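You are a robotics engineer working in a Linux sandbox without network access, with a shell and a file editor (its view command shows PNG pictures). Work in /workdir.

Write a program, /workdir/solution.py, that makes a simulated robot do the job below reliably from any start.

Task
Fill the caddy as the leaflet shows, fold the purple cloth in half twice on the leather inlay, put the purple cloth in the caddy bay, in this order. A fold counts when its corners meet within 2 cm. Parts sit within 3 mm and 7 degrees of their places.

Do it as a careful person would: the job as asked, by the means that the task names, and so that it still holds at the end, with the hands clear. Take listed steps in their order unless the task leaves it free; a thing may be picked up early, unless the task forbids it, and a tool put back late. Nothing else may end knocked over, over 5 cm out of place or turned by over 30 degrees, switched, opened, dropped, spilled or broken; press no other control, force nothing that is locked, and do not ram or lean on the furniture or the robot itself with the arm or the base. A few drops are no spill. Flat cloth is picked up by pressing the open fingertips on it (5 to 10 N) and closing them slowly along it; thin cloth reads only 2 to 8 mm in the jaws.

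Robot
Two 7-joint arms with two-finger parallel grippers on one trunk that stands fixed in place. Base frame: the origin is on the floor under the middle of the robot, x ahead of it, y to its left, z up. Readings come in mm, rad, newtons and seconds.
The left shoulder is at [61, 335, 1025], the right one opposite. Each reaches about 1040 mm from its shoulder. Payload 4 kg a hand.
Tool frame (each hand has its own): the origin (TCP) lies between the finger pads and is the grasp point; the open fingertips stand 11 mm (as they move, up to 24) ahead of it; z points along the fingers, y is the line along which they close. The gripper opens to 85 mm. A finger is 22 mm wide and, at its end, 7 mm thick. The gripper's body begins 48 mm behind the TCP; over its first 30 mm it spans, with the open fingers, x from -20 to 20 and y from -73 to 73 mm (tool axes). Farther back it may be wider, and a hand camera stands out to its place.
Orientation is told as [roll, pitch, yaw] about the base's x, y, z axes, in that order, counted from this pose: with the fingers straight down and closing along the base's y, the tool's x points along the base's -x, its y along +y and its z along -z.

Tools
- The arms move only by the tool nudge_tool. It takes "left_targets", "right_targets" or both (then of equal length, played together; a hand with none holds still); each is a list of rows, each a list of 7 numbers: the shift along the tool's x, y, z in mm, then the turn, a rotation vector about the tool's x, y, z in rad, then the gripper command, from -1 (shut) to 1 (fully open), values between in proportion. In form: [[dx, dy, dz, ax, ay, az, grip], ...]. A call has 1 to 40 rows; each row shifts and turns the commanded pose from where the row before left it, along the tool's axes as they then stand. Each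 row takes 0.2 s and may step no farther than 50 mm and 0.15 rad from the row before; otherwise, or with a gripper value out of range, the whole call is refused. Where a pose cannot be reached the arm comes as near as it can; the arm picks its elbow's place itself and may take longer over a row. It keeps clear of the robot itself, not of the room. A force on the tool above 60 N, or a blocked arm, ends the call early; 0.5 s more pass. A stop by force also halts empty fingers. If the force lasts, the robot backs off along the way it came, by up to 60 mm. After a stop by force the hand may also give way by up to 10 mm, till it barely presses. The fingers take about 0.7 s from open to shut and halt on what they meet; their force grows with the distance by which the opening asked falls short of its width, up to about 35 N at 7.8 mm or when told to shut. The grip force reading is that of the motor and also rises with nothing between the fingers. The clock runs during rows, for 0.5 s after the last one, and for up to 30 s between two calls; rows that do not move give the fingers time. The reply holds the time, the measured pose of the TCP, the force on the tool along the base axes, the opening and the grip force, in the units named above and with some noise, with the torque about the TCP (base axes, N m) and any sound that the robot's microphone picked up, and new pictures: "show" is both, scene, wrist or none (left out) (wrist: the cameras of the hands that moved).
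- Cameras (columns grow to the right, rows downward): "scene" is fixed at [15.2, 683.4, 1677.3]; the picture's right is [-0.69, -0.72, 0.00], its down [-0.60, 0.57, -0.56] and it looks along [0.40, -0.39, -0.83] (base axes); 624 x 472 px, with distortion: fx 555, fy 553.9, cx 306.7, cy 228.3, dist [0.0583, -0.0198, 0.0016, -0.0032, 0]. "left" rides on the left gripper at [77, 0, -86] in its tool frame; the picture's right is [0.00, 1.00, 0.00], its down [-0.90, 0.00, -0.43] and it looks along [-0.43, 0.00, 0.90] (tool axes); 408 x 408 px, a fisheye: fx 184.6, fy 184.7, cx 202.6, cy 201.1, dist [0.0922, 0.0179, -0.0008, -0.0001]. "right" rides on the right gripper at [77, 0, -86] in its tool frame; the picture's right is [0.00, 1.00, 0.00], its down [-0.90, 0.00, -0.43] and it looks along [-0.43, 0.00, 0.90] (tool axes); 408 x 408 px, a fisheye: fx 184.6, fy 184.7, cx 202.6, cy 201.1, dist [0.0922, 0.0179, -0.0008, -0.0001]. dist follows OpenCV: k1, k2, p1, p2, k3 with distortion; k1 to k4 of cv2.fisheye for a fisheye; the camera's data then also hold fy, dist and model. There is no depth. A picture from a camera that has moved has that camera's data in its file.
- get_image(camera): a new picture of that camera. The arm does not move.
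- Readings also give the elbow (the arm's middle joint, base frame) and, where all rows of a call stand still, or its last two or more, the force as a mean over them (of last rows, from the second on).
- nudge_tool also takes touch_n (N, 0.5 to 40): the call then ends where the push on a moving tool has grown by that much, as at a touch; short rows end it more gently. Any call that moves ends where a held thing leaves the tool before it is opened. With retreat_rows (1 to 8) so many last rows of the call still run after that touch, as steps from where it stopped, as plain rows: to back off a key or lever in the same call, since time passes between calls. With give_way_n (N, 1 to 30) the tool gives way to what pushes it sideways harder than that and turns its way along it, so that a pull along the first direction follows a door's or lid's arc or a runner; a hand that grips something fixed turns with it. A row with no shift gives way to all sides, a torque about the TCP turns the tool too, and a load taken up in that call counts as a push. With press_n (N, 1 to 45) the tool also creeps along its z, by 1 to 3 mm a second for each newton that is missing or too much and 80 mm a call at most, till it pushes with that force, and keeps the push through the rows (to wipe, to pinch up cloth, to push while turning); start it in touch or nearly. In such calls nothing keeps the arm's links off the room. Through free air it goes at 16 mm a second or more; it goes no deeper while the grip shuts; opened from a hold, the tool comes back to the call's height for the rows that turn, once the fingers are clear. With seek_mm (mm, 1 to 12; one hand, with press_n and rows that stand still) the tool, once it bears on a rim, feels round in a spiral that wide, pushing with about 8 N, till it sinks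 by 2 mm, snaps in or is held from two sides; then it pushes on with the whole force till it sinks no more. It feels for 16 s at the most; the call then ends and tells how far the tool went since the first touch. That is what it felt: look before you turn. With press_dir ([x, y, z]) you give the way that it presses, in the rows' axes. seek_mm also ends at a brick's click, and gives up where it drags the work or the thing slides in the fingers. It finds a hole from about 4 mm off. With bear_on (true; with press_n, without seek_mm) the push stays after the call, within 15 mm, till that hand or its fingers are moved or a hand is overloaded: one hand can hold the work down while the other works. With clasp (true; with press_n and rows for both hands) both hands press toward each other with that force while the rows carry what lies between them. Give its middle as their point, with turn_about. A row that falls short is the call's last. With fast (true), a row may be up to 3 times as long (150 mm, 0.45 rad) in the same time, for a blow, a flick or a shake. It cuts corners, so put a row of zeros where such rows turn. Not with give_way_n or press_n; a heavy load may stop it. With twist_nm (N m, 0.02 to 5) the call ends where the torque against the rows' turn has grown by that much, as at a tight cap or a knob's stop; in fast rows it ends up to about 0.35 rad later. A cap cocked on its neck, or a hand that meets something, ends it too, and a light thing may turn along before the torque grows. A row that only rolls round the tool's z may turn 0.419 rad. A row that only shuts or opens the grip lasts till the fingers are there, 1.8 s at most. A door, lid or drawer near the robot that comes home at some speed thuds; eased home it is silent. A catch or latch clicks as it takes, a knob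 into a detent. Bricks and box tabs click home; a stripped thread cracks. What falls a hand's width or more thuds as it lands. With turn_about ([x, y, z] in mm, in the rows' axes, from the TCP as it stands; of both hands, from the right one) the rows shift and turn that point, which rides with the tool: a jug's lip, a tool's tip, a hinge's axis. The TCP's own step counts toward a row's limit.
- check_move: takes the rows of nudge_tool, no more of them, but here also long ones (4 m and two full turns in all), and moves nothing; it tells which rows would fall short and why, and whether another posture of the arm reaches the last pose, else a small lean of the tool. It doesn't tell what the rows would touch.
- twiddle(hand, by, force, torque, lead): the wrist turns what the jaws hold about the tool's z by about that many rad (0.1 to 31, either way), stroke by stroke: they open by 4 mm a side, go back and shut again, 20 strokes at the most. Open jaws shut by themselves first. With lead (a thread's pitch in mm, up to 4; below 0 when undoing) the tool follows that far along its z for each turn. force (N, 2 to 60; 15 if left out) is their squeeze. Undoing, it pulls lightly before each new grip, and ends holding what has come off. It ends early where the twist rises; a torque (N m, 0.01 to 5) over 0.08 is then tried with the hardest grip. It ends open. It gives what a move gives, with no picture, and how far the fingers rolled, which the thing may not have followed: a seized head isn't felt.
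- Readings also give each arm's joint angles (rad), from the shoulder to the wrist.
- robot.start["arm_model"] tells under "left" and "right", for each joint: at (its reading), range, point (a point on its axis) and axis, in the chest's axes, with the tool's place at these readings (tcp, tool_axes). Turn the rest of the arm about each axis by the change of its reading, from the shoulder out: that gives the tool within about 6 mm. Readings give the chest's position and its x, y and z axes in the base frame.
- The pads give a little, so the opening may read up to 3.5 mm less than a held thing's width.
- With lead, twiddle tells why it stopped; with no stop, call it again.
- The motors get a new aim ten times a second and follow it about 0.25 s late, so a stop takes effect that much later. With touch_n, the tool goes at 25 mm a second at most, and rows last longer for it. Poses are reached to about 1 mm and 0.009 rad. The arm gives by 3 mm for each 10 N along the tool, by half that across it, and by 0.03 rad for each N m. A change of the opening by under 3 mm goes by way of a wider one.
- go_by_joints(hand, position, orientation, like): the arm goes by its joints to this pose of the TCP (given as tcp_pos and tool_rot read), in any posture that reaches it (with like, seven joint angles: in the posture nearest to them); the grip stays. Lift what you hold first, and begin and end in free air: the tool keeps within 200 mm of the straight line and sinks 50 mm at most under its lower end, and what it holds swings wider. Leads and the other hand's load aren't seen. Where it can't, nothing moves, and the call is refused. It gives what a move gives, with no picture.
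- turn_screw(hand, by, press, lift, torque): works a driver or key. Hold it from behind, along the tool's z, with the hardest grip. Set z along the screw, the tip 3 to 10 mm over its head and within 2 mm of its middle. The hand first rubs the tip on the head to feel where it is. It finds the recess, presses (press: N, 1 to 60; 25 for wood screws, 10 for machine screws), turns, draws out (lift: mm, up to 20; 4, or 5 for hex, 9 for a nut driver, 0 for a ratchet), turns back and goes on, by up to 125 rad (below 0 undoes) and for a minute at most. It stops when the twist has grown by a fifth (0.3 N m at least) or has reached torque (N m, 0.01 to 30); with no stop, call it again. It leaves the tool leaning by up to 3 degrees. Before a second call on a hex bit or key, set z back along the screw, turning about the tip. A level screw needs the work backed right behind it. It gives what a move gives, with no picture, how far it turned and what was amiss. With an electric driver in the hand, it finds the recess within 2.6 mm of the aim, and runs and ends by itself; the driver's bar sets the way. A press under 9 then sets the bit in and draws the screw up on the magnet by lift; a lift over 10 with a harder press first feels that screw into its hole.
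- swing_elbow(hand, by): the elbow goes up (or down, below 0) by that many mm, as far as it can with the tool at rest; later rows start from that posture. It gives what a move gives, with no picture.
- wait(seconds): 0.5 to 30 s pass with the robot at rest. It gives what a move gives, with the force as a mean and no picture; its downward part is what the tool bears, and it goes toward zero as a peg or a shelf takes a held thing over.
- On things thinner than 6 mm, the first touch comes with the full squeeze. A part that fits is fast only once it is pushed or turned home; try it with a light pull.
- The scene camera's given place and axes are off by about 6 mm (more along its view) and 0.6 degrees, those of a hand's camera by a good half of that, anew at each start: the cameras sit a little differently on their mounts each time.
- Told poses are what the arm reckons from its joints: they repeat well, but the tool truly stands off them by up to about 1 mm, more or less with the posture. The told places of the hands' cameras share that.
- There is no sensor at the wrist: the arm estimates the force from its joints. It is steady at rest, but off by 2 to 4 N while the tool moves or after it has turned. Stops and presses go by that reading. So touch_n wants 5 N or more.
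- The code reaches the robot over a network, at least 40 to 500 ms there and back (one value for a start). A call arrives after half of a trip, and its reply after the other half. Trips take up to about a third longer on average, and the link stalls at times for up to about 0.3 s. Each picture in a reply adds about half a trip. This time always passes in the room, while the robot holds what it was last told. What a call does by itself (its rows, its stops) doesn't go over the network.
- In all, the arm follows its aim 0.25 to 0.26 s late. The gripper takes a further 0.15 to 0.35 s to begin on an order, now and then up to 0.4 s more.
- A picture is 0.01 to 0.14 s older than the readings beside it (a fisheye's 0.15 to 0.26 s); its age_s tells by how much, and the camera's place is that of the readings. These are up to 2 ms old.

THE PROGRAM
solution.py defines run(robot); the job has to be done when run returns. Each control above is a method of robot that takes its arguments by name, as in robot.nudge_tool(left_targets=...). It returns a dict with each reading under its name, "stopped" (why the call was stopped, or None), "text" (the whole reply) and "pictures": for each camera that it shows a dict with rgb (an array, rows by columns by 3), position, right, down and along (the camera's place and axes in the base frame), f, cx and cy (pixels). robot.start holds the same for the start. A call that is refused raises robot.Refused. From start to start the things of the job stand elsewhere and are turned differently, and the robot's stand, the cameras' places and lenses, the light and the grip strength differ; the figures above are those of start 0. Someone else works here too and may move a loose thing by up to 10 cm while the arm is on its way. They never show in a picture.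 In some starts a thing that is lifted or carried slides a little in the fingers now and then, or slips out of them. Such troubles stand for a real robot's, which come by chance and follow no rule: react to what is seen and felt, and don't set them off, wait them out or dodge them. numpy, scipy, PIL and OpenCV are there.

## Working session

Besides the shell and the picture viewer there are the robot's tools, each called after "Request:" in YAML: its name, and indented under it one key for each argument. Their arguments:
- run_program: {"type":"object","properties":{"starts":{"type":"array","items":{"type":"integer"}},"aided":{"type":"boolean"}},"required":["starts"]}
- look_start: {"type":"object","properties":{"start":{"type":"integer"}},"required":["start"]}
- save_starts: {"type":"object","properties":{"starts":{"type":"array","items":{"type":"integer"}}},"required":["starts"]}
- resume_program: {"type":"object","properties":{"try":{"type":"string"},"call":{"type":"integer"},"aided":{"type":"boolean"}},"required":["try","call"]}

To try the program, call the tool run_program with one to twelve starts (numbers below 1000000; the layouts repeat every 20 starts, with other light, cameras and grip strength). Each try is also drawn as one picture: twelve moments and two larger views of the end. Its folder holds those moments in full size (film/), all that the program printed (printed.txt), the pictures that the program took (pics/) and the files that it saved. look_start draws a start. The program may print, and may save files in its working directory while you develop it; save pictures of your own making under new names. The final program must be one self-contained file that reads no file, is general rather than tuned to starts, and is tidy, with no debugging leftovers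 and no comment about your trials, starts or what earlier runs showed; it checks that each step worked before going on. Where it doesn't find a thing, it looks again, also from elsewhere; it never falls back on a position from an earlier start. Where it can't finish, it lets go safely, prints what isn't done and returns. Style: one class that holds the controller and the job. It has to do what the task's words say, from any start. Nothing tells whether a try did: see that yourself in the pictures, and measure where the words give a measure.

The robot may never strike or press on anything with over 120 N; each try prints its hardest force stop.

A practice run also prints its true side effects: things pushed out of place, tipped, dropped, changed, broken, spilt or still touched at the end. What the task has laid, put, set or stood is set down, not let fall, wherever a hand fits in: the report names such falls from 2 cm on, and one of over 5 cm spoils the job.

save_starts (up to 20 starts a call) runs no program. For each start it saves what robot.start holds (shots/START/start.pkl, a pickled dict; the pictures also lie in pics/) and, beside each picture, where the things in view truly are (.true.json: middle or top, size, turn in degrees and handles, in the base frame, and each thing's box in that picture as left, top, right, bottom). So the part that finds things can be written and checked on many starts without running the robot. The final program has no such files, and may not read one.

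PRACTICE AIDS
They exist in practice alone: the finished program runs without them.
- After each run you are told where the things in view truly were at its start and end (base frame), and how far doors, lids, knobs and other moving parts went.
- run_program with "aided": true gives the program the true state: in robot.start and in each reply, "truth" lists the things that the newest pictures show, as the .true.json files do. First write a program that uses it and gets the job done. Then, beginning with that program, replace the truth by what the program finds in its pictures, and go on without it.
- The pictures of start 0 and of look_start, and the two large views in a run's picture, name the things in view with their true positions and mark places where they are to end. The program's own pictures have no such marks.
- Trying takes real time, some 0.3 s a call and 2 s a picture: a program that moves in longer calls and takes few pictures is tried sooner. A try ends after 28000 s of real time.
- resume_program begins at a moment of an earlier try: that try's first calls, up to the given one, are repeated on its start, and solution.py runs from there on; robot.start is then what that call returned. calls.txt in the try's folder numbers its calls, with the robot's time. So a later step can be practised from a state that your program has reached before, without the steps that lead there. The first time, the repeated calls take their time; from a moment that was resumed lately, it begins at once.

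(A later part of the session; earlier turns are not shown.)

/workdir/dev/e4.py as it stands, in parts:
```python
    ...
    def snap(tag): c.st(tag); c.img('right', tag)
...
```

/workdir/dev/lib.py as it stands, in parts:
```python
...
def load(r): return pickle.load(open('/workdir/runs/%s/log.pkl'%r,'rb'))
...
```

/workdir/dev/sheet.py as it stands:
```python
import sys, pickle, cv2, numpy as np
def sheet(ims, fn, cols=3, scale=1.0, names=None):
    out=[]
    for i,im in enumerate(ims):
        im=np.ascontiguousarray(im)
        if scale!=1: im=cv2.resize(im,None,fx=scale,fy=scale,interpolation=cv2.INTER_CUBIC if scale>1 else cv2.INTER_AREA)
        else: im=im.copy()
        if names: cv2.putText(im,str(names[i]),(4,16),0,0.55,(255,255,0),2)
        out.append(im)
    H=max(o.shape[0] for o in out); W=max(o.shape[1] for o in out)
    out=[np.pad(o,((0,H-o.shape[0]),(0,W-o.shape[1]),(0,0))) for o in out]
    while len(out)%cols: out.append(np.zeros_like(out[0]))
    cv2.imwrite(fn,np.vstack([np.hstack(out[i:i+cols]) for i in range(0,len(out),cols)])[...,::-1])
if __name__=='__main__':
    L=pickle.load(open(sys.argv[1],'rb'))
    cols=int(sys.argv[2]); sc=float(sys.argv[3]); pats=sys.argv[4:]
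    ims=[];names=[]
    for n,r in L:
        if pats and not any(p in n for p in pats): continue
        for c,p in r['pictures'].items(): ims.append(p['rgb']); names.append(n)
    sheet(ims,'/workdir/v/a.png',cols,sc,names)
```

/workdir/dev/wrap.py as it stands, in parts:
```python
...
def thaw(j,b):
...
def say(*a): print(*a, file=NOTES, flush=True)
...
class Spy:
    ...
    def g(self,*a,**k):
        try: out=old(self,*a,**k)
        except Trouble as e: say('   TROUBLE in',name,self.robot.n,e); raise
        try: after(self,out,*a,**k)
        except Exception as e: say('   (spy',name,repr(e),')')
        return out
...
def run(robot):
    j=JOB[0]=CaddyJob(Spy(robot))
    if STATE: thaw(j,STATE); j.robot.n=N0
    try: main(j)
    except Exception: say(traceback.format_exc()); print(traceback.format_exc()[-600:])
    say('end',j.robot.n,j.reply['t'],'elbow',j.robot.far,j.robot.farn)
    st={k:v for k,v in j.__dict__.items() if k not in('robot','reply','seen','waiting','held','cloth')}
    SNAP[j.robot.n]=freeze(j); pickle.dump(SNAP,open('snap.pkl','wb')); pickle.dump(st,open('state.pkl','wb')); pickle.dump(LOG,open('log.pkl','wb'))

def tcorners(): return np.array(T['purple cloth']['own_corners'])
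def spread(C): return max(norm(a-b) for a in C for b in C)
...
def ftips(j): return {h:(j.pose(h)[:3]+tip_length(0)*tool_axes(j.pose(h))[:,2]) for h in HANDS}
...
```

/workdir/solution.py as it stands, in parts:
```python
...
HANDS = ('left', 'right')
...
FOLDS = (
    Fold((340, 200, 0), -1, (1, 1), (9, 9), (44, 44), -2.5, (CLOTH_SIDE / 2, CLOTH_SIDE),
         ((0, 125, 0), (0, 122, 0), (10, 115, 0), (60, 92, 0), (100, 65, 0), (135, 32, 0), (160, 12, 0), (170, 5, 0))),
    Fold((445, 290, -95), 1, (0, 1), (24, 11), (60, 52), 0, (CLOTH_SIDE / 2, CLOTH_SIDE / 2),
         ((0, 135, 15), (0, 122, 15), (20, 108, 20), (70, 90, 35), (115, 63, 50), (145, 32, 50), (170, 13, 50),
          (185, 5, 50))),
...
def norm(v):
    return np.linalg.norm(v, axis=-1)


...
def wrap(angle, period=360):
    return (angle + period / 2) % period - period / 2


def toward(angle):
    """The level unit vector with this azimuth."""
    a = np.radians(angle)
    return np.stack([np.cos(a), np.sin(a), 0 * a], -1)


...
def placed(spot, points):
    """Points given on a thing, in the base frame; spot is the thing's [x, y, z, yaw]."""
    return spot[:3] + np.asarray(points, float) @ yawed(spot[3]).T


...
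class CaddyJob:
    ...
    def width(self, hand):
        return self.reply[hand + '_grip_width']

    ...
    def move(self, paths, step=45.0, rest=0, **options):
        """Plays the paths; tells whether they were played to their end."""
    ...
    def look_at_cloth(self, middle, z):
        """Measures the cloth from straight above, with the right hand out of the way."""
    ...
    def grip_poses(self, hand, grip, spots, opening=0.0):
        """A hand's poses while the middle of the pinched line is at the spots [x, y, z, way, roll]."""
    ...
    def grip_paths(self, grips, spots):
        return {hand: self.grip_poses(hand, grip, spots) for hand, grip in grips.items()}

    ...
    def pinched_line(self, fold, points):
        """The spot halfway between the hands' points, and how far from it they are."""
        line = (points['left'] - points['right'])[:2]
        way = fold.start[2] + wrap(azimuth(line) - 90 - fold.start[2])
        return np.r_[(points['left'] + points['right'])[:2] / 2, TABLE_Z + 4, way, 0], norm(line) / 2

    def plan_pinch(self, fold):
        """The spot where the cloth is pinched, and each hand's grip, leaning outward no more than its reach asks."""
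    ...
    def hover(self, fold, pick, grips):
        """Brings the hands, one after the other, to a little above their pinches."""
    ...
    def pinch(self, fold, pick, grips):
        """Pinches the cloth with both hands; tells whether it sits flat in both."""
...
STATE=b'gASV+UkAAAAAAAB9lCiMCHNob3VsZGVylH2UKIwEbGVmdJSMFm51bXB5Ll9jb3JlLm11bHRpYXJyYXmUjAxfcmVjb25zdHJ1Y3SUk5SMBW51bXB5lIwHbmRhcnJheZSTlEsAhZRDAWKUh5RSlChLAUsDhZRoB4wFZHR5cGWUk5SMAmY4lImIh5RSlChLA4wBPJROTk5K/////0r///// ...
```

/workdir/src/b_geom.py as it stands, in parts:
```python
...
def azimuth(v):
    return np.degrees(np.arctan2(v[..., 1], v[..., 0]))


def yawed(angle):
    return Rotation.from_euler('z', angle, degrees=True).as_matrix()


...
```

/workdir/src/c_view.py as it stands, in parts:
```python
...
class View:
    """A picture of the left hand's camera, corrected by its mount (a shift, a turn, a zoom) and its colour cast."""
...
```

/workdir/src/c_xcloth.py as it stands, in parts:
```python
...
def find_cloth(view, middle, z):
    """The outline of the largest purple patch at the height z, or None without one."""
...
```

View /workdir/v/a.png

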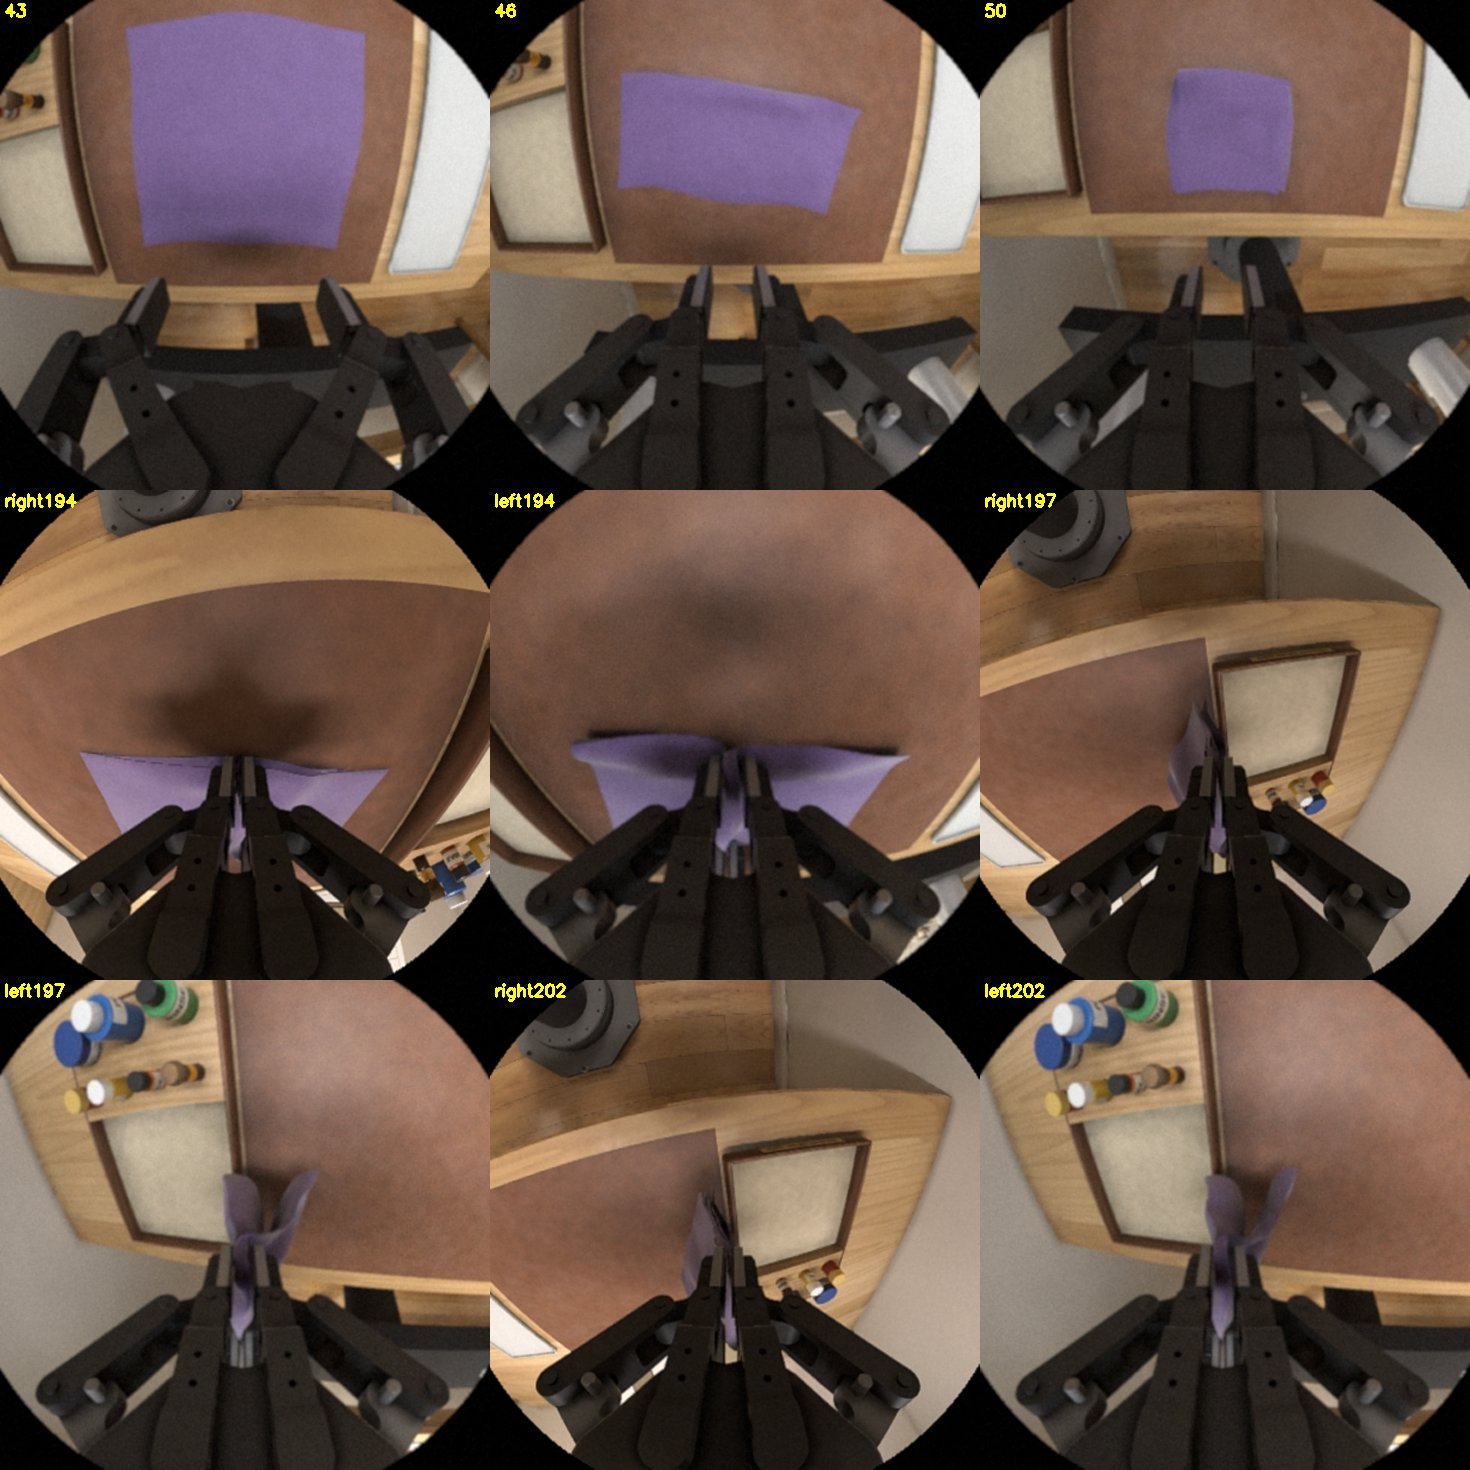

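```bash
cd /workdir; cat dev/t26.py | head -30; cat dev/lib.py | head -30; cat > dev/t27.py <<'P'
exec(open('/workdir/dev/lib.py').read())
np.set_printoptions(suppress=True,precision=1,linewidth=200)
for s in ('152','153','155','159'):
    L=pickle.load(open('/workdir/runs/040_start%s/log.pkl'%s,'rb')); st=pickle.load(open('/workdir/runs/040_start%s/state.pkl'%s,'rb'))
    rs=[r for t,r in L if 'look_at_cloth' in t]; r=rs[1]
    C=np.array(r['T']['purple cloth']['own_corners']); v=View(r,st['mount'],st['cast']); o=find_cloth(v,C.mean(0),742)
    a=azimuth(C[3]+C[2]-C[0]-C[1]); B=(o.border-C.mean(0))@yawed(a); D=(C-C.mean(0))@yawed(a)
    print(s,round(a,1),D[:,:2].tolist() if 0 else D[:,:2].round(1).tolist())
    t=np.arange(-112,113,14)
    for nm,ax,sg in (('near',0,-1),('far ',0,1),('right',1,-1),('left',1,1)):
        print('  ',nm,np.array([B[(abs(B[:,1-ax]-x)<3)&(B[:,ax]*sg>100),ax].mean()-sg*125 for x in t]))
P
python dev/t27.py
```

```text
from lib import *
img=np.full((900,1500,3),255,np.uint8)
cols=[(255,0,0),(0,150,0),(0,0,255),(200,0,200),(0,0,0)]
for k,run in enumerate(['040_start152','040_start153','040_start155','040_start159','035_start147']):
    L=load(run); st=pickle.load(open('/workdir/runs/%s/state.pkl'%run,'rb'))
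    vs=[(n,r) for n,r in L if 'look_at_cloth' in n]
    done=set()
    for n,r in vs:
        if r['left_tcp_pos'][2]>950: continue
        C=np.array(r['T']['purple cloth']['own_corners']); v=View(r,st['mount'],st['cast'])
        o=find_cloth(v,C.mean(0),742)
        kind=0 if o.area>50000 else 1 if o.area>25000 else 2
        if kind in done or kind==2: continue
        done.add(kind)
        m=(C[0]+C[1])/2 if kind==0 else C.mean(0); ax=yawed(azimuth(C[0]-C[1]+(C[3]-C[2])*kind)-90)
        B=(o.border-m)@ax; P=np.c_[B[:,0]*3+(40 if kind==0 else 950),450-B[:,1]*3].astype(np.int32)
        cv2.polylines(img,[P],True,cols[k],1)
        for c in (C-m)@ax: cv2.circle(img,(int(c[0]*3+(40 if kind==0 else 950)),int(450-c[1]*3)),3,cols[k],-1)
        print(run,kind,((o.corners-m)@ax)[:,:2].round(0).tolist())
for y in (75,450,825): cv2.line(img,(0,y),(1500,y),(180,180,180),1)
for x in (40,415,790,950,1325): cv2.line(img,(x,0),(x,900),(180,180,180),1)
cv2.imwrite('/workdir/v/a.png',img)
import sys,pickle,glob,os,time
sys.path.insert(0,'/workdir/dev')
exec(''.join(open(f).read() for f in sorted(glob.glob('/workdir/src/[abc]_*.py'))))
from sheet import sheet
np.set_printoptions(suppress=True,precision=2,linewidth=200)
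RUNS=['026_start1']+['027_start%d'%i for i in (2,3,4,5,6,8,9,10)]
def load(r): return pickle.load(open('/workdir/runs/%s/log.pkl'%r,'rb'))
def tfoot(T,n): return np.array(T[n]['centre'][:2]+[T[n]['foot_top_z'][0]],float)

import functools
@functools.cache
def castof(run):
    st=pickle.load(open('/workdir/runs/%s/state.pkl'%run,'rb'))
    if 'cast' in st: return st['cast']
    v=View(load(run)[1][1],np.zeros(7),np.zeros(2)); return np.median(v.tone[v.clear>0,:2],0)-ROOM_HUE
152 -5.3 [[-127.7, 124.4], [-124.4, -124.4], [127.7, -124.9], [124.4, 124.9]]
   near [2.4 3.8 5.6 7.2 7.7 7.4 6.6 6.8 6.1 6.  6.6 6.6 7.3 7.  5.7 3.7 1. ]
   far  [ 0.  -0.3 -0.6  0.1  1.4  3.4  5.   6.1  6.6  6.3  5.   3.5  1.4 -0.  -0.3 -1.6 -1.9]
   right [ 2.1  2.3  2.6  1.9  0.9 -0.8 -2.5 -3.8 -4.6 -5.  -5.  -3.7 -2.4 -1.1  0.3  1.   1.9]
   left [-1.9 -3.  -3.3 -3.2 -3.4 -2.9 -3.1 -2.9 -3.8 -4.6 -5.5 -6.8 -7.3 -7.  -6.7 -5.4 -3.1]
153 -1.6 [[-127.2, 124.5], [-125.3, -124.5], [127.7, -124.5], [124.8, 124.5]]
   near [ 1.6  3.3  4.9  6.1  6.5  6.1  5.7  5.3  4.9  5.4  5.2  5.8  6.2  5.3  4.1  2.1 -0.7]
   far  [ 2.2  1.8  1.4  2.   3.4  4.9  6.7  7.4  8.   7.7  6.3  4.4  2.5  1.1  0.7  0.3 -1.1]
   right [-0.2  0.2  0.6 -0.2 -0.9 -2.7 -4.  -5.4 -6.  -6.7 -6.3 -4.9 -4.  -2.3 -0.7 -0.3  1.1]
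   left [-1.7 -2.7 -3.3 -2.9 -2.5 -2.1 -1.7 -2.3 -2.9 -3.7 -4.7 -5.8 -6.4 -6.  -5.3 -3.6 -1.5]
155 -1.6 [[-128.0, 124.5], [-125.1, -124.5], [128.0, -124.5], [125.1, 124.5]]
   near [ 1.9  3.5  5.1  6.4  7.   7.1  5.7  6.2  5.4  5.6  5.5  6.3  6.4  6.   4.5  2.4 -0.6]
   far  [ 1.1  0.8  0.4  1.   2.4  4.2  5.8  7.1  7.   6.7  5.8  4.1  2.   1.1 -0.3 -0.7 -1. ]
   right [ 1.9  1.2  1.6  1.2  0.2 -1.5 -3.2 -4.4 -5.  -5.7 -5.3 -4.4 -3.3 -1.9 -0.7  0.7  1. ]
   left [-1.9 -2.7 -3.3 -2.9 -2.5 -2.1 -1.9 -2.3 -2.9 -3.7 -4.7 -5.8 -6.4 -6.  -5.6 -3.7 -1.7]
159 17.4 [[-127.8, 124.7], [-124.3, -124.7], [127.4, -124.1], [124.6, 124.1]]
   near [1.9 3.5 5.  6.5 7.1 6.8 6.1 5.9 5.6 5.5 6.4 7.4 7.1 6.7 5.4 3.2 0.3]
   far  [-6.2 -3.9 -0.7 -0.4  1.1  2.9  4.5  5.7  6.3  5.9  5.   3.   1.3  0.  -0.6 -1.3 -1.7]
   right [ 3.2  2.1  2.1  1.5  0.5 -1.  -2.8 -4.  -4.8 -5.4 -5.  -4.  -2.9 -1.4 -0.   0.8  1.7]
   left [-2.5 -3.4 -3.8 -3.5 -3.3 -3.  -3.1 -3.  -4.  -4.9 -5.9 -6.8 -7.3 -7.2 -6.5 -5.2 -3. ]
```

```bash
cd /workdir; cat > mk.sh <<'E'
#!/bin/bash
# mk.sh [devmain [run call]...]
cd /workdir; if [ -n "$1" ]; then cat src/[a-z]_*.py dev/wrap.py dev/$1.py > solution.py; else cat src/[a-z]_*.py > solution.py; fi
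if [ -n "$2" ]; then shift; python - "$@" >> solution.py <<'P'
import sys,pickle,base64,os
a=sys.argv[1:]; S=[]
for r,n in zip(a[::2],a[1::2]):
    S.append((base64.b64encode(pickle.load(open('runs/'+r+'/snap.pkl','rb'))[int(n)]),int(n)))
print('\nSTATE=%r'%S)
P
fi
python -c "import ast;ast.parse(open('solution.py').read())"; python -m pyflakes solution.py 2>/dev/null | head
E
python - <<'P'
s=open('/workdir/dev/wrap.py').read()
s=s.replace("    if STATE: thaw(j,STATE); j.robot.n=N0\n","""    if STATE:
        import base64
        j.which=int(np.argmin([norm(pickle.loads(base64.b64decode(b))['aim']['left'][:3]-robot.start['left_tcp_pos']) for b,n in STATE])); w=j.which
        thaw(j,STATE[w][0]); j.robot.n=STATE[w][1]; j.which=w
""")
open('/workdir/dev/wrap.py','w').write(s)
P
cat > dev/m8.py <<'E'
def pk(j,tag,order):
    j.move({'left':[j.aim['left']]},show='wrist'); C=tcorners()[order]; t=ftips(j)
    way=azimuth(t['left']-t['right'])-90; D=(C-t['right'])@yawed(way)
    sp=spread(C) if order[1]==3 and j.which==0 else max(norm(C[0]-C[1]),norm(C[2]-C[3]))
    say('  ',tag,'w',j.width('left'),j.width('right'),'along',D[:,0].round().astype(int),'across',D[:,1].round().astype(int),'spread %.0f'%sp)
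def cycles(j,fold,grips,trials,order):
    pk(j,'pinch',order)
    pick,half=j.pinched_line(fold,ftips(j))
    G={h:g._replace(across=np.sign(g.across)*(half-0.7)) for h,g in grips.items()}
    base=np.array(FOLDS[1].path,float); base[:,2]/=50
    if fold.cameras<0: base[:,:2]=FOLDS[0].path and np.array(FOLDS[0].path)[:,:2]
    j.move(j.grip_paths(G,pick+[0,0,130,0,0]),step=15)
    for start,sign,rolls,tilt,drift in trials:
        P={}
        for h,r,sd in zip(HANDS,rolls,(1,-1)):
            st=np.array([start[0],start[1],741,start[2]],float)
            sp=np.c_[placed(st,np.c_[sign*base[:,0],drift*base[:,0]/base[-1,0],base[:,1]+sd*tilt/2*np.clip(base[:,1]/110,0,1)]),np.full(len(base),st[3]),sign*r*base[:,2]]
            P[h]=j.grip_poses(h,G[h],sp)
        if not j.move({h:p[:1]+[0,0,8,0,0,0] for h,p in P.items()},step=30,rest=2): say('   short'); continue
        ok=j.move(P,step=20); pk(j,'%s %s tilt %d drift %d %s'%(sign,rolls,tilt,drift,ok),order)
        j.move({h:np.array([p[4]+[0,0,50,0,0,0],p[0]+[0,0,8,0,0,0]]) for h,p in P.items()},step=30)
def main(j):
    if j.which==0:
        fold=FOLDS[1]._replace(openings=(50,50),insets=(18,11))
        old=pinch_points
        def pp(c,f):
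            p=old(c,f); p['left']=p['left']+6*toward(-95); return p
        globals()['pinch_points']=pp
        pick,grips=j.plan_pinch(fold); j.hover(fold,pick,grips)
        j.pinch(fold,pick,grips)
        F=(445,290,-95); B=(445,80,-95)
        cycles(j,fold,grips,[(F,1,(50,50),0,0),(F,1,(50,0),0,0),(F,1,(0,0),0,0),(B,-1,(0,0),0,0),(B,-1,(40,0),0,0),(B,-1,(0,0),14,0),(B,-1,(0,0),-14,0),(B,-1,(0,0),0,50)],[0,3,2,1])
    else:
        fold=FOLDS[0]
        j.look_at_cloth(None,743)
        pick,grips=j.plan_pinch(fold); j.hover(fold,pick,grips)
        j.pinch(fold,pick,grips)
        F=(340,200,0); B=(520,200,0)
        cycles(j,fold,grips,[(F,1,(0,0),0,0),(F,1,(20,20),0,0),(F,1,(45,0),0,0),(F,1,(45,20),0,0),(B,-1,(0,0),0,0),(B,-1,(40,40),0,0),(F,1,(0,0),0,0)],[0,3,1,2])
E
./mk.sh m8 040_start153 184 040_start153 161
```

```text
(no output)
```

Request:
resume_program:
  try: "040_start153"
  call: 184
  aided: true

```text
start 153: the program ran to its end; ended at 483 s after 43 calls; force stops 0; side effects: care cloth is still touched; picture: runs/044_start153/film.png
truly, at the start (base frame, mm): silver dip jar middle [680.0, -125.0, 769.0], turned -64.0 degrees; polish bottle middle [631.0, 55.0, 781.0], turned 125.0 degrees; rinse bottle middle [483.0, -107.0, 781.0], turned -26.0 degrees; rouge stick middle [540.0, 14.0, 770.0], turned -177.0 degrees; swab tube middle [478.0, -269.0, 772.0], turned -116.0 degrees; wax stick middle [524.0, -43.0, 770.0], turned -87.0 degrees; dusting brush middle [588.0, -163.0, 780.0], turned 57.0 degrees; purple cloth middle [572.0, 129.0, 740.0], its own corners [[444.0, 259.0, 741.0], [439.0, 10.0, 741.0], [692.0, 3.0, 741.0], [696.0, 252.0, 742.0]], 100% lying open; leather inlay top [570.0, 130.0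, 740.0], turned -90.0 degrees; caddy bay top [508.0, 420.0, 745.0], turned -90.0 degrees; caddy middle [565.0, 420.0, 754.0], turned -90.0 degrees; grey goods tray middle [565.0, -145.0, 745.0], turned -90.0 degrees; silver care set leaflet middle [897.0, 182.0, 873.0], turned -75.0 degrees
truly, at the end (base frame, mm): silver dip jar middle [689.0, 481.0, 770.0], turned -29.0 degrees; polish bottle middle [692.0, 417.0, 785.0], turned 68.0 degrees; rinse bottle middle [691.0, 358.0, 782.0], turned -37.0 degrees; rouge stick middle [630.0, 486.0, 774.0], turned 127.0 degrees; swab tube middle [631.0, 439.0, 777.0], turned -141.0 degrees; wax stick middle [631.0, 393.0, 775.0], turned -56.0 degrees; dusting brush middle [630.0, 351.0, 781.0], turned 26.0 degrees; purple cloth middle [448.0, 82.0, 834.0], its own corners [[386.0, 93.0, 780.0], [388.0, 81.0, 781.0], [397.0, 85.0, 773.0], [387.0, 83.0, 775.0]], 7% lying open; leather inlay top [570.0, 130.0, 740.0], turned -90.0 degrees; caddy bay top [508.0, 420.0, 745.0], turned -90.0 degrees; grey goods tray middle [565.0, -145.0, 745.0], turned -90.0 degrees; caddy middle [565.0, 420.0, 754.0], turned -90.0 degrees; silver care set leaflet middle [897.0, 182.0, 873.0], turned -75.0 degrees
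```

Request:
resume_program:
  try: "040_start153"
  call: 161
  aided: true

```text
start 153: the program ran to its end; ended at 413 s after 40 calls; force stops 0; side effects: care cloth is still touched; picture: runs/045_start153/film.png
truly, at the start (base frame, mm): silver dip jar middle [680.0, -125.0, 769.0], turned -64.0 degrees; polish bottle middle [631.0, 55.0, 781.0], turned 125.0 degrees; rinse bottle middle [483.0, -107.0, 781.0], turned -26.0 degrees; rouge stick middle [540.0, 14.0, 770.0], turned -177.0 degrees; swab tube middle [478.0, -269.0, 772.0], turned -116.0 degrees; wax stick middle [524.0, -43.0, 770.0], turned -87.0 degrees; dusting brush middle [588.0, -163.0, 780.0], turned 57.0 degrees; purple cloth middle [572.0, 129.0, 740.0], its own corners [[444.0, 259.0, 741.0], [439.0, 10.0, 741.0], [692.0, 3.0, 741.0], [696.0, 252.0, 742.0]], 100% lying open; leather inlay top [570.0, 130.0, 740.0], turned -90.0 degrees; caddy bay top [508.0, 420.0, 745.0], turned -90.0 degrees; caddy middle [565.0, 420.0, 754.0], turned -90.0 degrees; grey goods tray middle [565.0, -145.0, 745.0], turned -90.0 degrees; silver care set leaflet middle [897.0, 182.0, 873.0], turned -75.0 degrees
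truly, at the end (base frame, mm): silver dip jar middle [738.0, 491.0, 770.0], turned -33.0 degrees; polish bottle middle [741.0, 428.0, 785.0], turned 67.0 degrees; rinse bottle middle [742.0, 368.0, 782.0], turned -34.0 degrees; rouge stick middle [680.0, 495.0, 774.0], turned 127.0 degrees; swab tube middle [680.0, 448.0, 777.0], turned -144.0 degrees; wax stick middle [681.0, 402.0, 775.0], turned -56.0 degrees; dusting brush middle [682.0, 361.0, 781.0], turned 15.0 degrees; purple cloth middle [339.0, 204.0, 824.0], its own corners [[321.0, 331.0, 766.0], [336.0, 84.0, 766.0], [337.0, 82.0, 764.0], [334.0, 330.0, 772.0]], 11% lying open; leather inlay top [570.0, 130.0, 740.0], turned -90.0 degrees; caddy bay top [559.0, 427.0, 745.0], turned -89.0 degrees; grey goods tray middle [565.0, -145.0, 745.0], turned -90.0 degrees; caddy middle [615.0, 429.0, 754.0], turned -89.0 degrees
```

```bash
cd /workdir; for r in runs/044* runs/045*; do echo "== $r"; ls -l --time-style=full-iso $r/notes.txt | cut -c30-70; cut -c1-170 $r/notes.txt | grep -v "^  rub\|plan\|^cloth"; done
```

```text
== runs/044_start153
 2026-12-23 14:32:26.133549922 +0000 runs
   pinch w 3.2 3.6 along [-110 -103  105  109] across [-8 -7 14 10] spread 220
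   1 (50, 50) tilt 0 drift 0 True w 3.2 3.2 along [-106 -110 -110 -101] across [-16  -8   4  -8] spread 21
   STOP 201 425.6 nudge_tool 209, 1.227, 0.0, 0.986, 1.988]
right_elbow: [182.0, -32.9, 1296.1]
left joints allow a turn about the tool's z of: [4.363, 0.0]
right joints allow a turn about the tool's z of: [1.396, -1.571]
chest p [486.4, 173.8, 837.4]
   1 (50, 0) tilt 0 drift 0 False w 2.9 3.2 along [-63 -66 -63 -46] across [-13  -6   5  -8] spread 21
   STOP 203 427.4 nudge_tool 29, 0.209, 1.237, 0.003, 1.014, 1.997]
right_elbow: [178.9, -43.0, 1308.1]
left joints allow a turn about the tool's z of: [4.189, 0.0]
right joints allow a turn about the tool's z of: [5.76, -1.571]
 [486.4, 166.0, 853.5]
   1 (0, 0) tilt 0 drift 0 True w 2.9 3.2 along [-107 -108 -103  -89] across [-14  -4  11  -4] spread 26
   -1 (0, 0) tilt 0 drift 0 True w 3.6 3.2 along [ 79 103 107 106] across [-30 -10  -2  -7] spread 39
   -1 (40, 0) tilt 0 drift 0 True w 2.9 3.2 along [ 80 101 108 104] across [-30 -12  -2  -8] spread 40
   -1 (0, 0) tilt 14 drift 0 True w 4.0 3.2 along [ 91 102 106 105] across [-20 -12  -5 -11] spread 21
   -1 (0, 0) tilt -14 drift 0 True w 4.0 3.2 along [ 91 103 105 107] across [-21 -11  -6  -9] spread 21
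   -1 (0, 0) tilt 0 drift 50 True w 3.6 3.2 along [ 79 101 104 109] across [-28 -13  -4  -6] spread 36
end 227 483.0 elbow 523.1 213
== runs/045_start153
 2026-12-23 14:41:03.185526702 +0000 runs
      true [[444, 259, 741], [439, 10, 741], [692, 3, 741], [696, 252, 742]] pairs [249.  249.1 252.1 253.1 353.  356.4]
   pinch w 2.0 2.0 along [-110  106 -109  108] across [246 244  -4  -6] spread 216
   MOVED 175 355.2 silver dip jar [689.0, 481.0, 770.0] [714.0, 490.0, 770.0] -29.0 -29.0 tilt 0 tcp [517.0, 319.2, 793.5]
   MOVED 175 355.2 polish bottle [692.0, 417.0, 785.0] [718.0, 427.0, 785.0] 68.0 71.0 tilt 0 tcp [517.0, 319.2, 793.5]
   MOVED 175 355.2 rinse bottle [691.0, 358.0, 782.0] [720.0, 369.0, 782.0] -37.0 -34.0 tilt 0 tcp [517.0, 319.2, 793.5]
   MOVED 175 355.2 rouge stick [630.0, 486.0, 774.0] [656.0, 494.0, 774.0] 127.0 129.0 tilt 0 tcp [517.0, 319.2, 793.5]
   MOVED 175 355.2 swab tube [631.0, 439.0, 777.0] [658.0, 447.0, 777.0] -141.0 -142.0 tilt 0 tcp [517.0, 319.2, 793.5]
   MOVED 175 355.2 wax stick [631.0, 393.0, 775.0] [658.0, 401.0, 775.0] -56.0 -54.0 tilt 0 tcp [517.0, 319.2, 793.5]
   MOVED 175 355.2 dusting brush [630.0, 350.0, 781.0] [660.0, 360.0, 782.0] 26.0 28.0 tilt 4 tcp [517.0, 319.2, 793.5]
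   MOVED 175 355.2 caddy [565.0, 420.0, 754.0] [591.0, 425.0, 754.0] -90.0 -88.0 tilt 0 tcp [517.0, 319.2, 793.5]
   1 (0, 0) tilt 0 drift 0 True w 2.0 2.0 along [-107  -92 -109 -106] across [242 240   0  -1] spread 17
   MOVED 177 358.5 silver dip jar [714.0, 490.0, 770.0] [698.0, 482.0, 770.0] -29.0 -35.0 tilt 0 tcp [334.7, 320.6, 880.9]
   MOVED 177 358.5 polish bottle [718.0, 427.0, 785.0] [700.0, 419.0, 785.0] 71.0 66.0 tilt 0 tcp [334.7, 320.6, 880.9]
   MOVED 177 358.5 rinse bottle [720.0, 369.0, 782.0] [701.0, 360.0, 782.0] -34.0 -37.0 tilt 0 tcp [334.7, 320.6, 880.9]
   MOVED 177 358.5 rouge stick [656.0, 494.0, 774.0] [640.0, 487.0, 774.0] 129.0 126.0 tilt 0 tcp [334.7, 320.6, 880.9]
   MOVED 177 358.5 swab tube [658.0, 447.0, 777.0] [640.0, 440.0, 777.0] -142.0 -144.0 tilt 0 tcp [334.7, 320.6, 880.9]
   MOVED 177 358.5 wax stick [658.0, 401.0, 775.0] [640.0, 394.0, 775.0] -54.0 -56.0 tilt 0 tcp [334.7, 320.6, 880.9]
   MOVED 177 358.5 dusting brush [659.0, 358.0, 781.0] [642.0, 352.0, 781.0] 28.0 25.0 tilt 0 tcp [334.7, 320.6, 880.9]
   MOVED 177 358.5 caddy [591.0, 425.0, 754.0] [575.0, 421.0, 754.0] -88.0 -90.0 tilt 0 tcp [334.7, 320.6, 880.9]
   MOVED 179 364.1 silver dip jar [698.0, 482.0, 770.0] [709.0, 485.0, 770.0] -35.0 -34.0 tilt 0 tcp [508.1, 318.1, 793.2]
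   MOVED 179 364.1 polish bottle [700.0, 419.0, 785.0] [712.0, 422.0, 785.0] 66.0 67.0 tilt 0 tcp [508.1, 318.1, 793.2]
   MOVED 179 364.1 rinse bottle [701.0, 360.0, 782.0] [715.0, 364.0, 782.0] -37.0 -36.0 tilt 0 tcp [508.1, 318.1, 793.2]
   MOVED 179 364.1 rouge stick [640.0, 487.0, 774.0] [651.0, 490.0, 774.0] 126.0 127.0 tilt 0 tcp [508.1, 318.1, 793.2]
   MOVED 179 364.1 swab tube [640.0, 440.0, 777.0] [652.0, 442.0, 777.0] -144.0 -144.0 tilt 0 tcp [508.1, 318.1, 793.2]
   MOVED 179 364.1 wax stick [640.0, 394.0, 775.0] [653.0, 397.0, 775.0] -56.0 -56.0 tilt 0 tcp [508.1, 318.1, 793.2]
   MOVED 179 364.1 dusting brush [642.0, 352.0, 781.0] [654.0, 355.0, 781.0] 25.0 25.0 tilt 0 tcp [508.1, 318.1, 793.2]
   MOVED 179 364.1 caddy [575.0, 421.0, 754.0] [587.0, 423.0, 754.0] -90.0 -89.0 tilt 0 tcp [508.1, 318.1, 793.2]
   1 (20, 20) tilt 0 drift 0 True w 2.0 2.0 along [-103  -94 -109 -105] across [249 248   1  -1] spread 11
   MOVED 181 367.6 silver dip jar [709.0, 485.0, 770.0] [715.0, 487.0, 770.0] -34.0 -33.0 tilt 0 tcp [349.1, 320.2, 874.0]
   MOVED 181 367.6 polish bottle [712.0, 422.0, 785.0] [720.0, 424.0, 785.0] 67.0 67.0 tilt 0 tcp [349.1, 320.2, 874.0]
   MOVED 181 367.6 rinse bottle [715.0, 364.0, 782.0] [722.0, 365.0, 782.0] -36.0 -36.0 tilt 0 tcp [349.1, 320.2, 874.0]
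   MOVED 181 367.6 rouge stick [651.0, 490.0, 774.0] [657.0, 491.0, 774.0] 127.0 127.0 tilt 0 tcp [349.1, 320.2, 874.0]
   MOVED 181 367.6 swab tube [652.0, 442.0, 777.0] [659.0, 444.0, 777.0] -144.0 -143.0 tilt 0 tcp [349.1, 320.2, 874.0]
   MOVED 181 367.6 wax stick [653.0, 397.0, 775.0] [659.0, 398.0, 775.0] -56.0 -55.0 tilt 0 tcp [349.1, 320.2, 874.0]
   MOVED 181 367.6 dusting brush [654.0, 355.0, 781.0] [660.0, 356.0, 781.0] 25.0 25.0 tilt 0 tcp [349.1, 320.2, 874.0]
   MOVED 181 367.6 caddy [587.0, 423.0, 754.0] [593.0, 424.0, 754.0] -89.0 -88.0 tilt 0 tcp [349.1, 320.2, 874.0]
   MOVED 183 373.6 silver dip jar [715.0, 487.0, 770.0] [739.0, 493.0, 770.0] -33.0 -32.0 tilt 0 tcp [529.1, 319.0, 789.7]
   MOVED 183 373.6 polish bottle [720.0, 424.0, 785.0] [744.0, 430.0, 785.0] 67.0 68.0 tilt 0 tcp [529.1, 319.0, 789.7]
   MOVED 183 373.6 rinse bottle [722.0, 365.0, 782.0] [747.0, 370.0, 782.0] -36.0 -34.0 tilt 0 tcp [529.1, 319.0, 789.7]
   MOVED 183 373.6 rouge stick [657.0, 491.0, 774.0] [681.0, 495.0, 774.0] 127.0 129.0 tilt 0 tcp [529.1, 319.0, 789.7]
   MOVED 183 373.6 swab tube [659.0, 444.0, 777.0] [683.0, 448.0, 777.0] -143.0 -142.0 tilt 0 tcp [529.1, 319.0, 789.7]
   MOVED 183 373.6 wax stick [659.0, 398.0, 775.0] [683.0, 403.0, 775.0] -55.0 -54.0 tilt 0 tcp [529.1, 319.0, 789.7]
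   MOVED 183 373.6 dusting brush [660.0, 356.0, 781.0] [686.0, 360.0, 781.0] 25.0 26.0 tilt 0 tcp [529.1, 319.0, 789.7]
   MOVED 183 373.6 caddy [593.0, 424.0, 754.0] [617.0, 427.0, 754.0] -88.0 -87.0 tilt 0 tcp [529.1, 319.0, 789.7]
   MOVED 183 373.6 silver care set leaflet [897.0, 182.0, 873.0] [912.0, 181.0, 873.0] -75.0 -79.0 tilt 0 tcp [529.1, 319.0, 789.7]
   1 (45, 0) tilt 0 drift 0 True w 2.0 2.0 along [-102  -94 -109 -104] across [251 247   1  -1] spread 10
   MOVED 185 377.2 silver dip jar [739.0, 493.0, 770.0] [726.0, 487.0, 770.0] -32.0 -33.0 tilt 0 tcp [341.2, 321.2, 876.3]
   MOVED 185 377.2 polish bottle [744.0, 430.0, 785.0] [730.0, 424.0, 785.0] 68.0 67.0 tilt 0 tcp [341.2, 321.2, 876.3]
   MOVED 185 377.2 rinse bottle [747.0, 370.0, 782.0] [732.0, 365.0, 782.0] -34.0 -36.0 tilt 0 tcp [341.2, 321.2, 876.3]
   MOVED 185 377.2 rouge stick [681.0, 495.0, 774.0] [668.0, 491.0, 774.0] 129.0 127.0 tilt 0 tcp [341.2, 321.2, 876.3]
   MOVED 185 377.2 swab tube [683.0, 448.0, 777.0] [669.0, 444.0, 777.0] -142.0 -144.0 tilt 0 tcp [341.2, 321.2, 876.3]
   MOVED 185 377.2 wax stick [683.0, 403.0, 775.0] [669.0, 398.0, 775.0] -54.0 -55.0 tilt 0 tcp [341.2, 321.2, 876.3]
   MOVED 185 377.2 dusting brush [686.0, 361.0, 781.0] [671.0, 356.0, 781.0] 26.0 20.0 tilt 0 tcp [341.2, 321.2, 876.3]
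   MOVED 185 377.2 caddy [617.0, 427.0, 754.0] [603.0, 424.0, 754.0] -87.0 -88.0 tilt 0 tcp [341.2, 321.2, 876.3]
   MOVED 187 382.2 silver dip jar [726.0, 487.0, 770.0] [737.0, 490.0, 770.0] -33.0 -33.0 tilt 0 tcp [526.9, 316.9, 775.4]
   MOVED 187 382.2 polish bottle [730.0, 424.0, 785.0] [740.0, 427.0, 785.0] 67.0 67.0 tilt 0 tcp [526.9, 316.9, 775.4]
   MOVED 187 382.2 rinse bottle [732.0, 365.0, 782.0] [741.0, 368.0, 782.0] -36.0 -34.0 tilt 0 tcp [526.9, 316.9, 775.4]
   MOVED 187 382.2 rouge stick [668.0, 491.0, 774.0] [679.0, 494.0, 774.0] 127.0 128.0 tilt 0 tcp [526.9, 316.9, 775.4]
   MOVED 187 382.2 swab tube [669.0, 444.0, 777.0] [679.0, 447.0, 777.0] -144.0 -144.0 tilt 0 tcp [526.9, 316.9, 775.4]
   MOVED 187 382.2 wax stick [669.0, 398.0, 775.0] [680.0, 401.0, 775.0] -55.0 -55.0 tilt 0 tcp [526.9, 316.9, 775.4]
   MOVED 187 382.2 dusting brush [671.0, 356.0, 781.0] [682.0, 360.0, 782.0] 20.0 16.0 tilt 0 tcp [526.9, 316.9, 775.4]
   MOVED 187 382.2 caddy [603.0, 424.0, 754.0] [615.0, 427.0, 754.0] -88.0 -88.0 tilt 0 tcp [526.9, 316.9, 775.4]
   1 (45, 20) tilt 0 drift 0 True w 2.0 2.0 along [-110 -102 -109 -106] across [247 244  -3  -5] spread 9
   -1 (0, 0) tilt 0 drift 0 True w 2.0 2.0 along [106 104  85 110] across [239 243 -10  -7] spread 25
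   STOP 195 401.7 nudge_tool  -0.553, 1.993, 1.66, 0.792, -0.892]
right_elbow: [272.1, -152.1, 1340.9]
left joints allow a turn about the tool's z of: [1.745, -6.109]
right joints allow a turn about the tool's z of: [2.094, -3.84 [435.7, 318.9, 849.4]
   -1 (40, 40) tilt 0 drift 0 False w 2.0 2.0 along [58 57 49 63] across [245 246   0   0] spread 14
   STOP 197 403.5 nudge_tool  -0.562, 2.007, 1.635, 0.827, -0.89]
right_elbow: [258.1, -155.1, 1353.1]
left joints allow a turn about the tool's z of: [1.745, -6.109]
right joints allow a turn about the tool's z of: [2.094, -3.84 [436.1, 318.7, 849.6]
   1 (0, 0) tilt 0 drift 0 True w 2.0 2.0 along [-110 -100 -107 -107] across [246 244  -3  -5] spread 10
end 201 412.6 elbow 348.0 195
```

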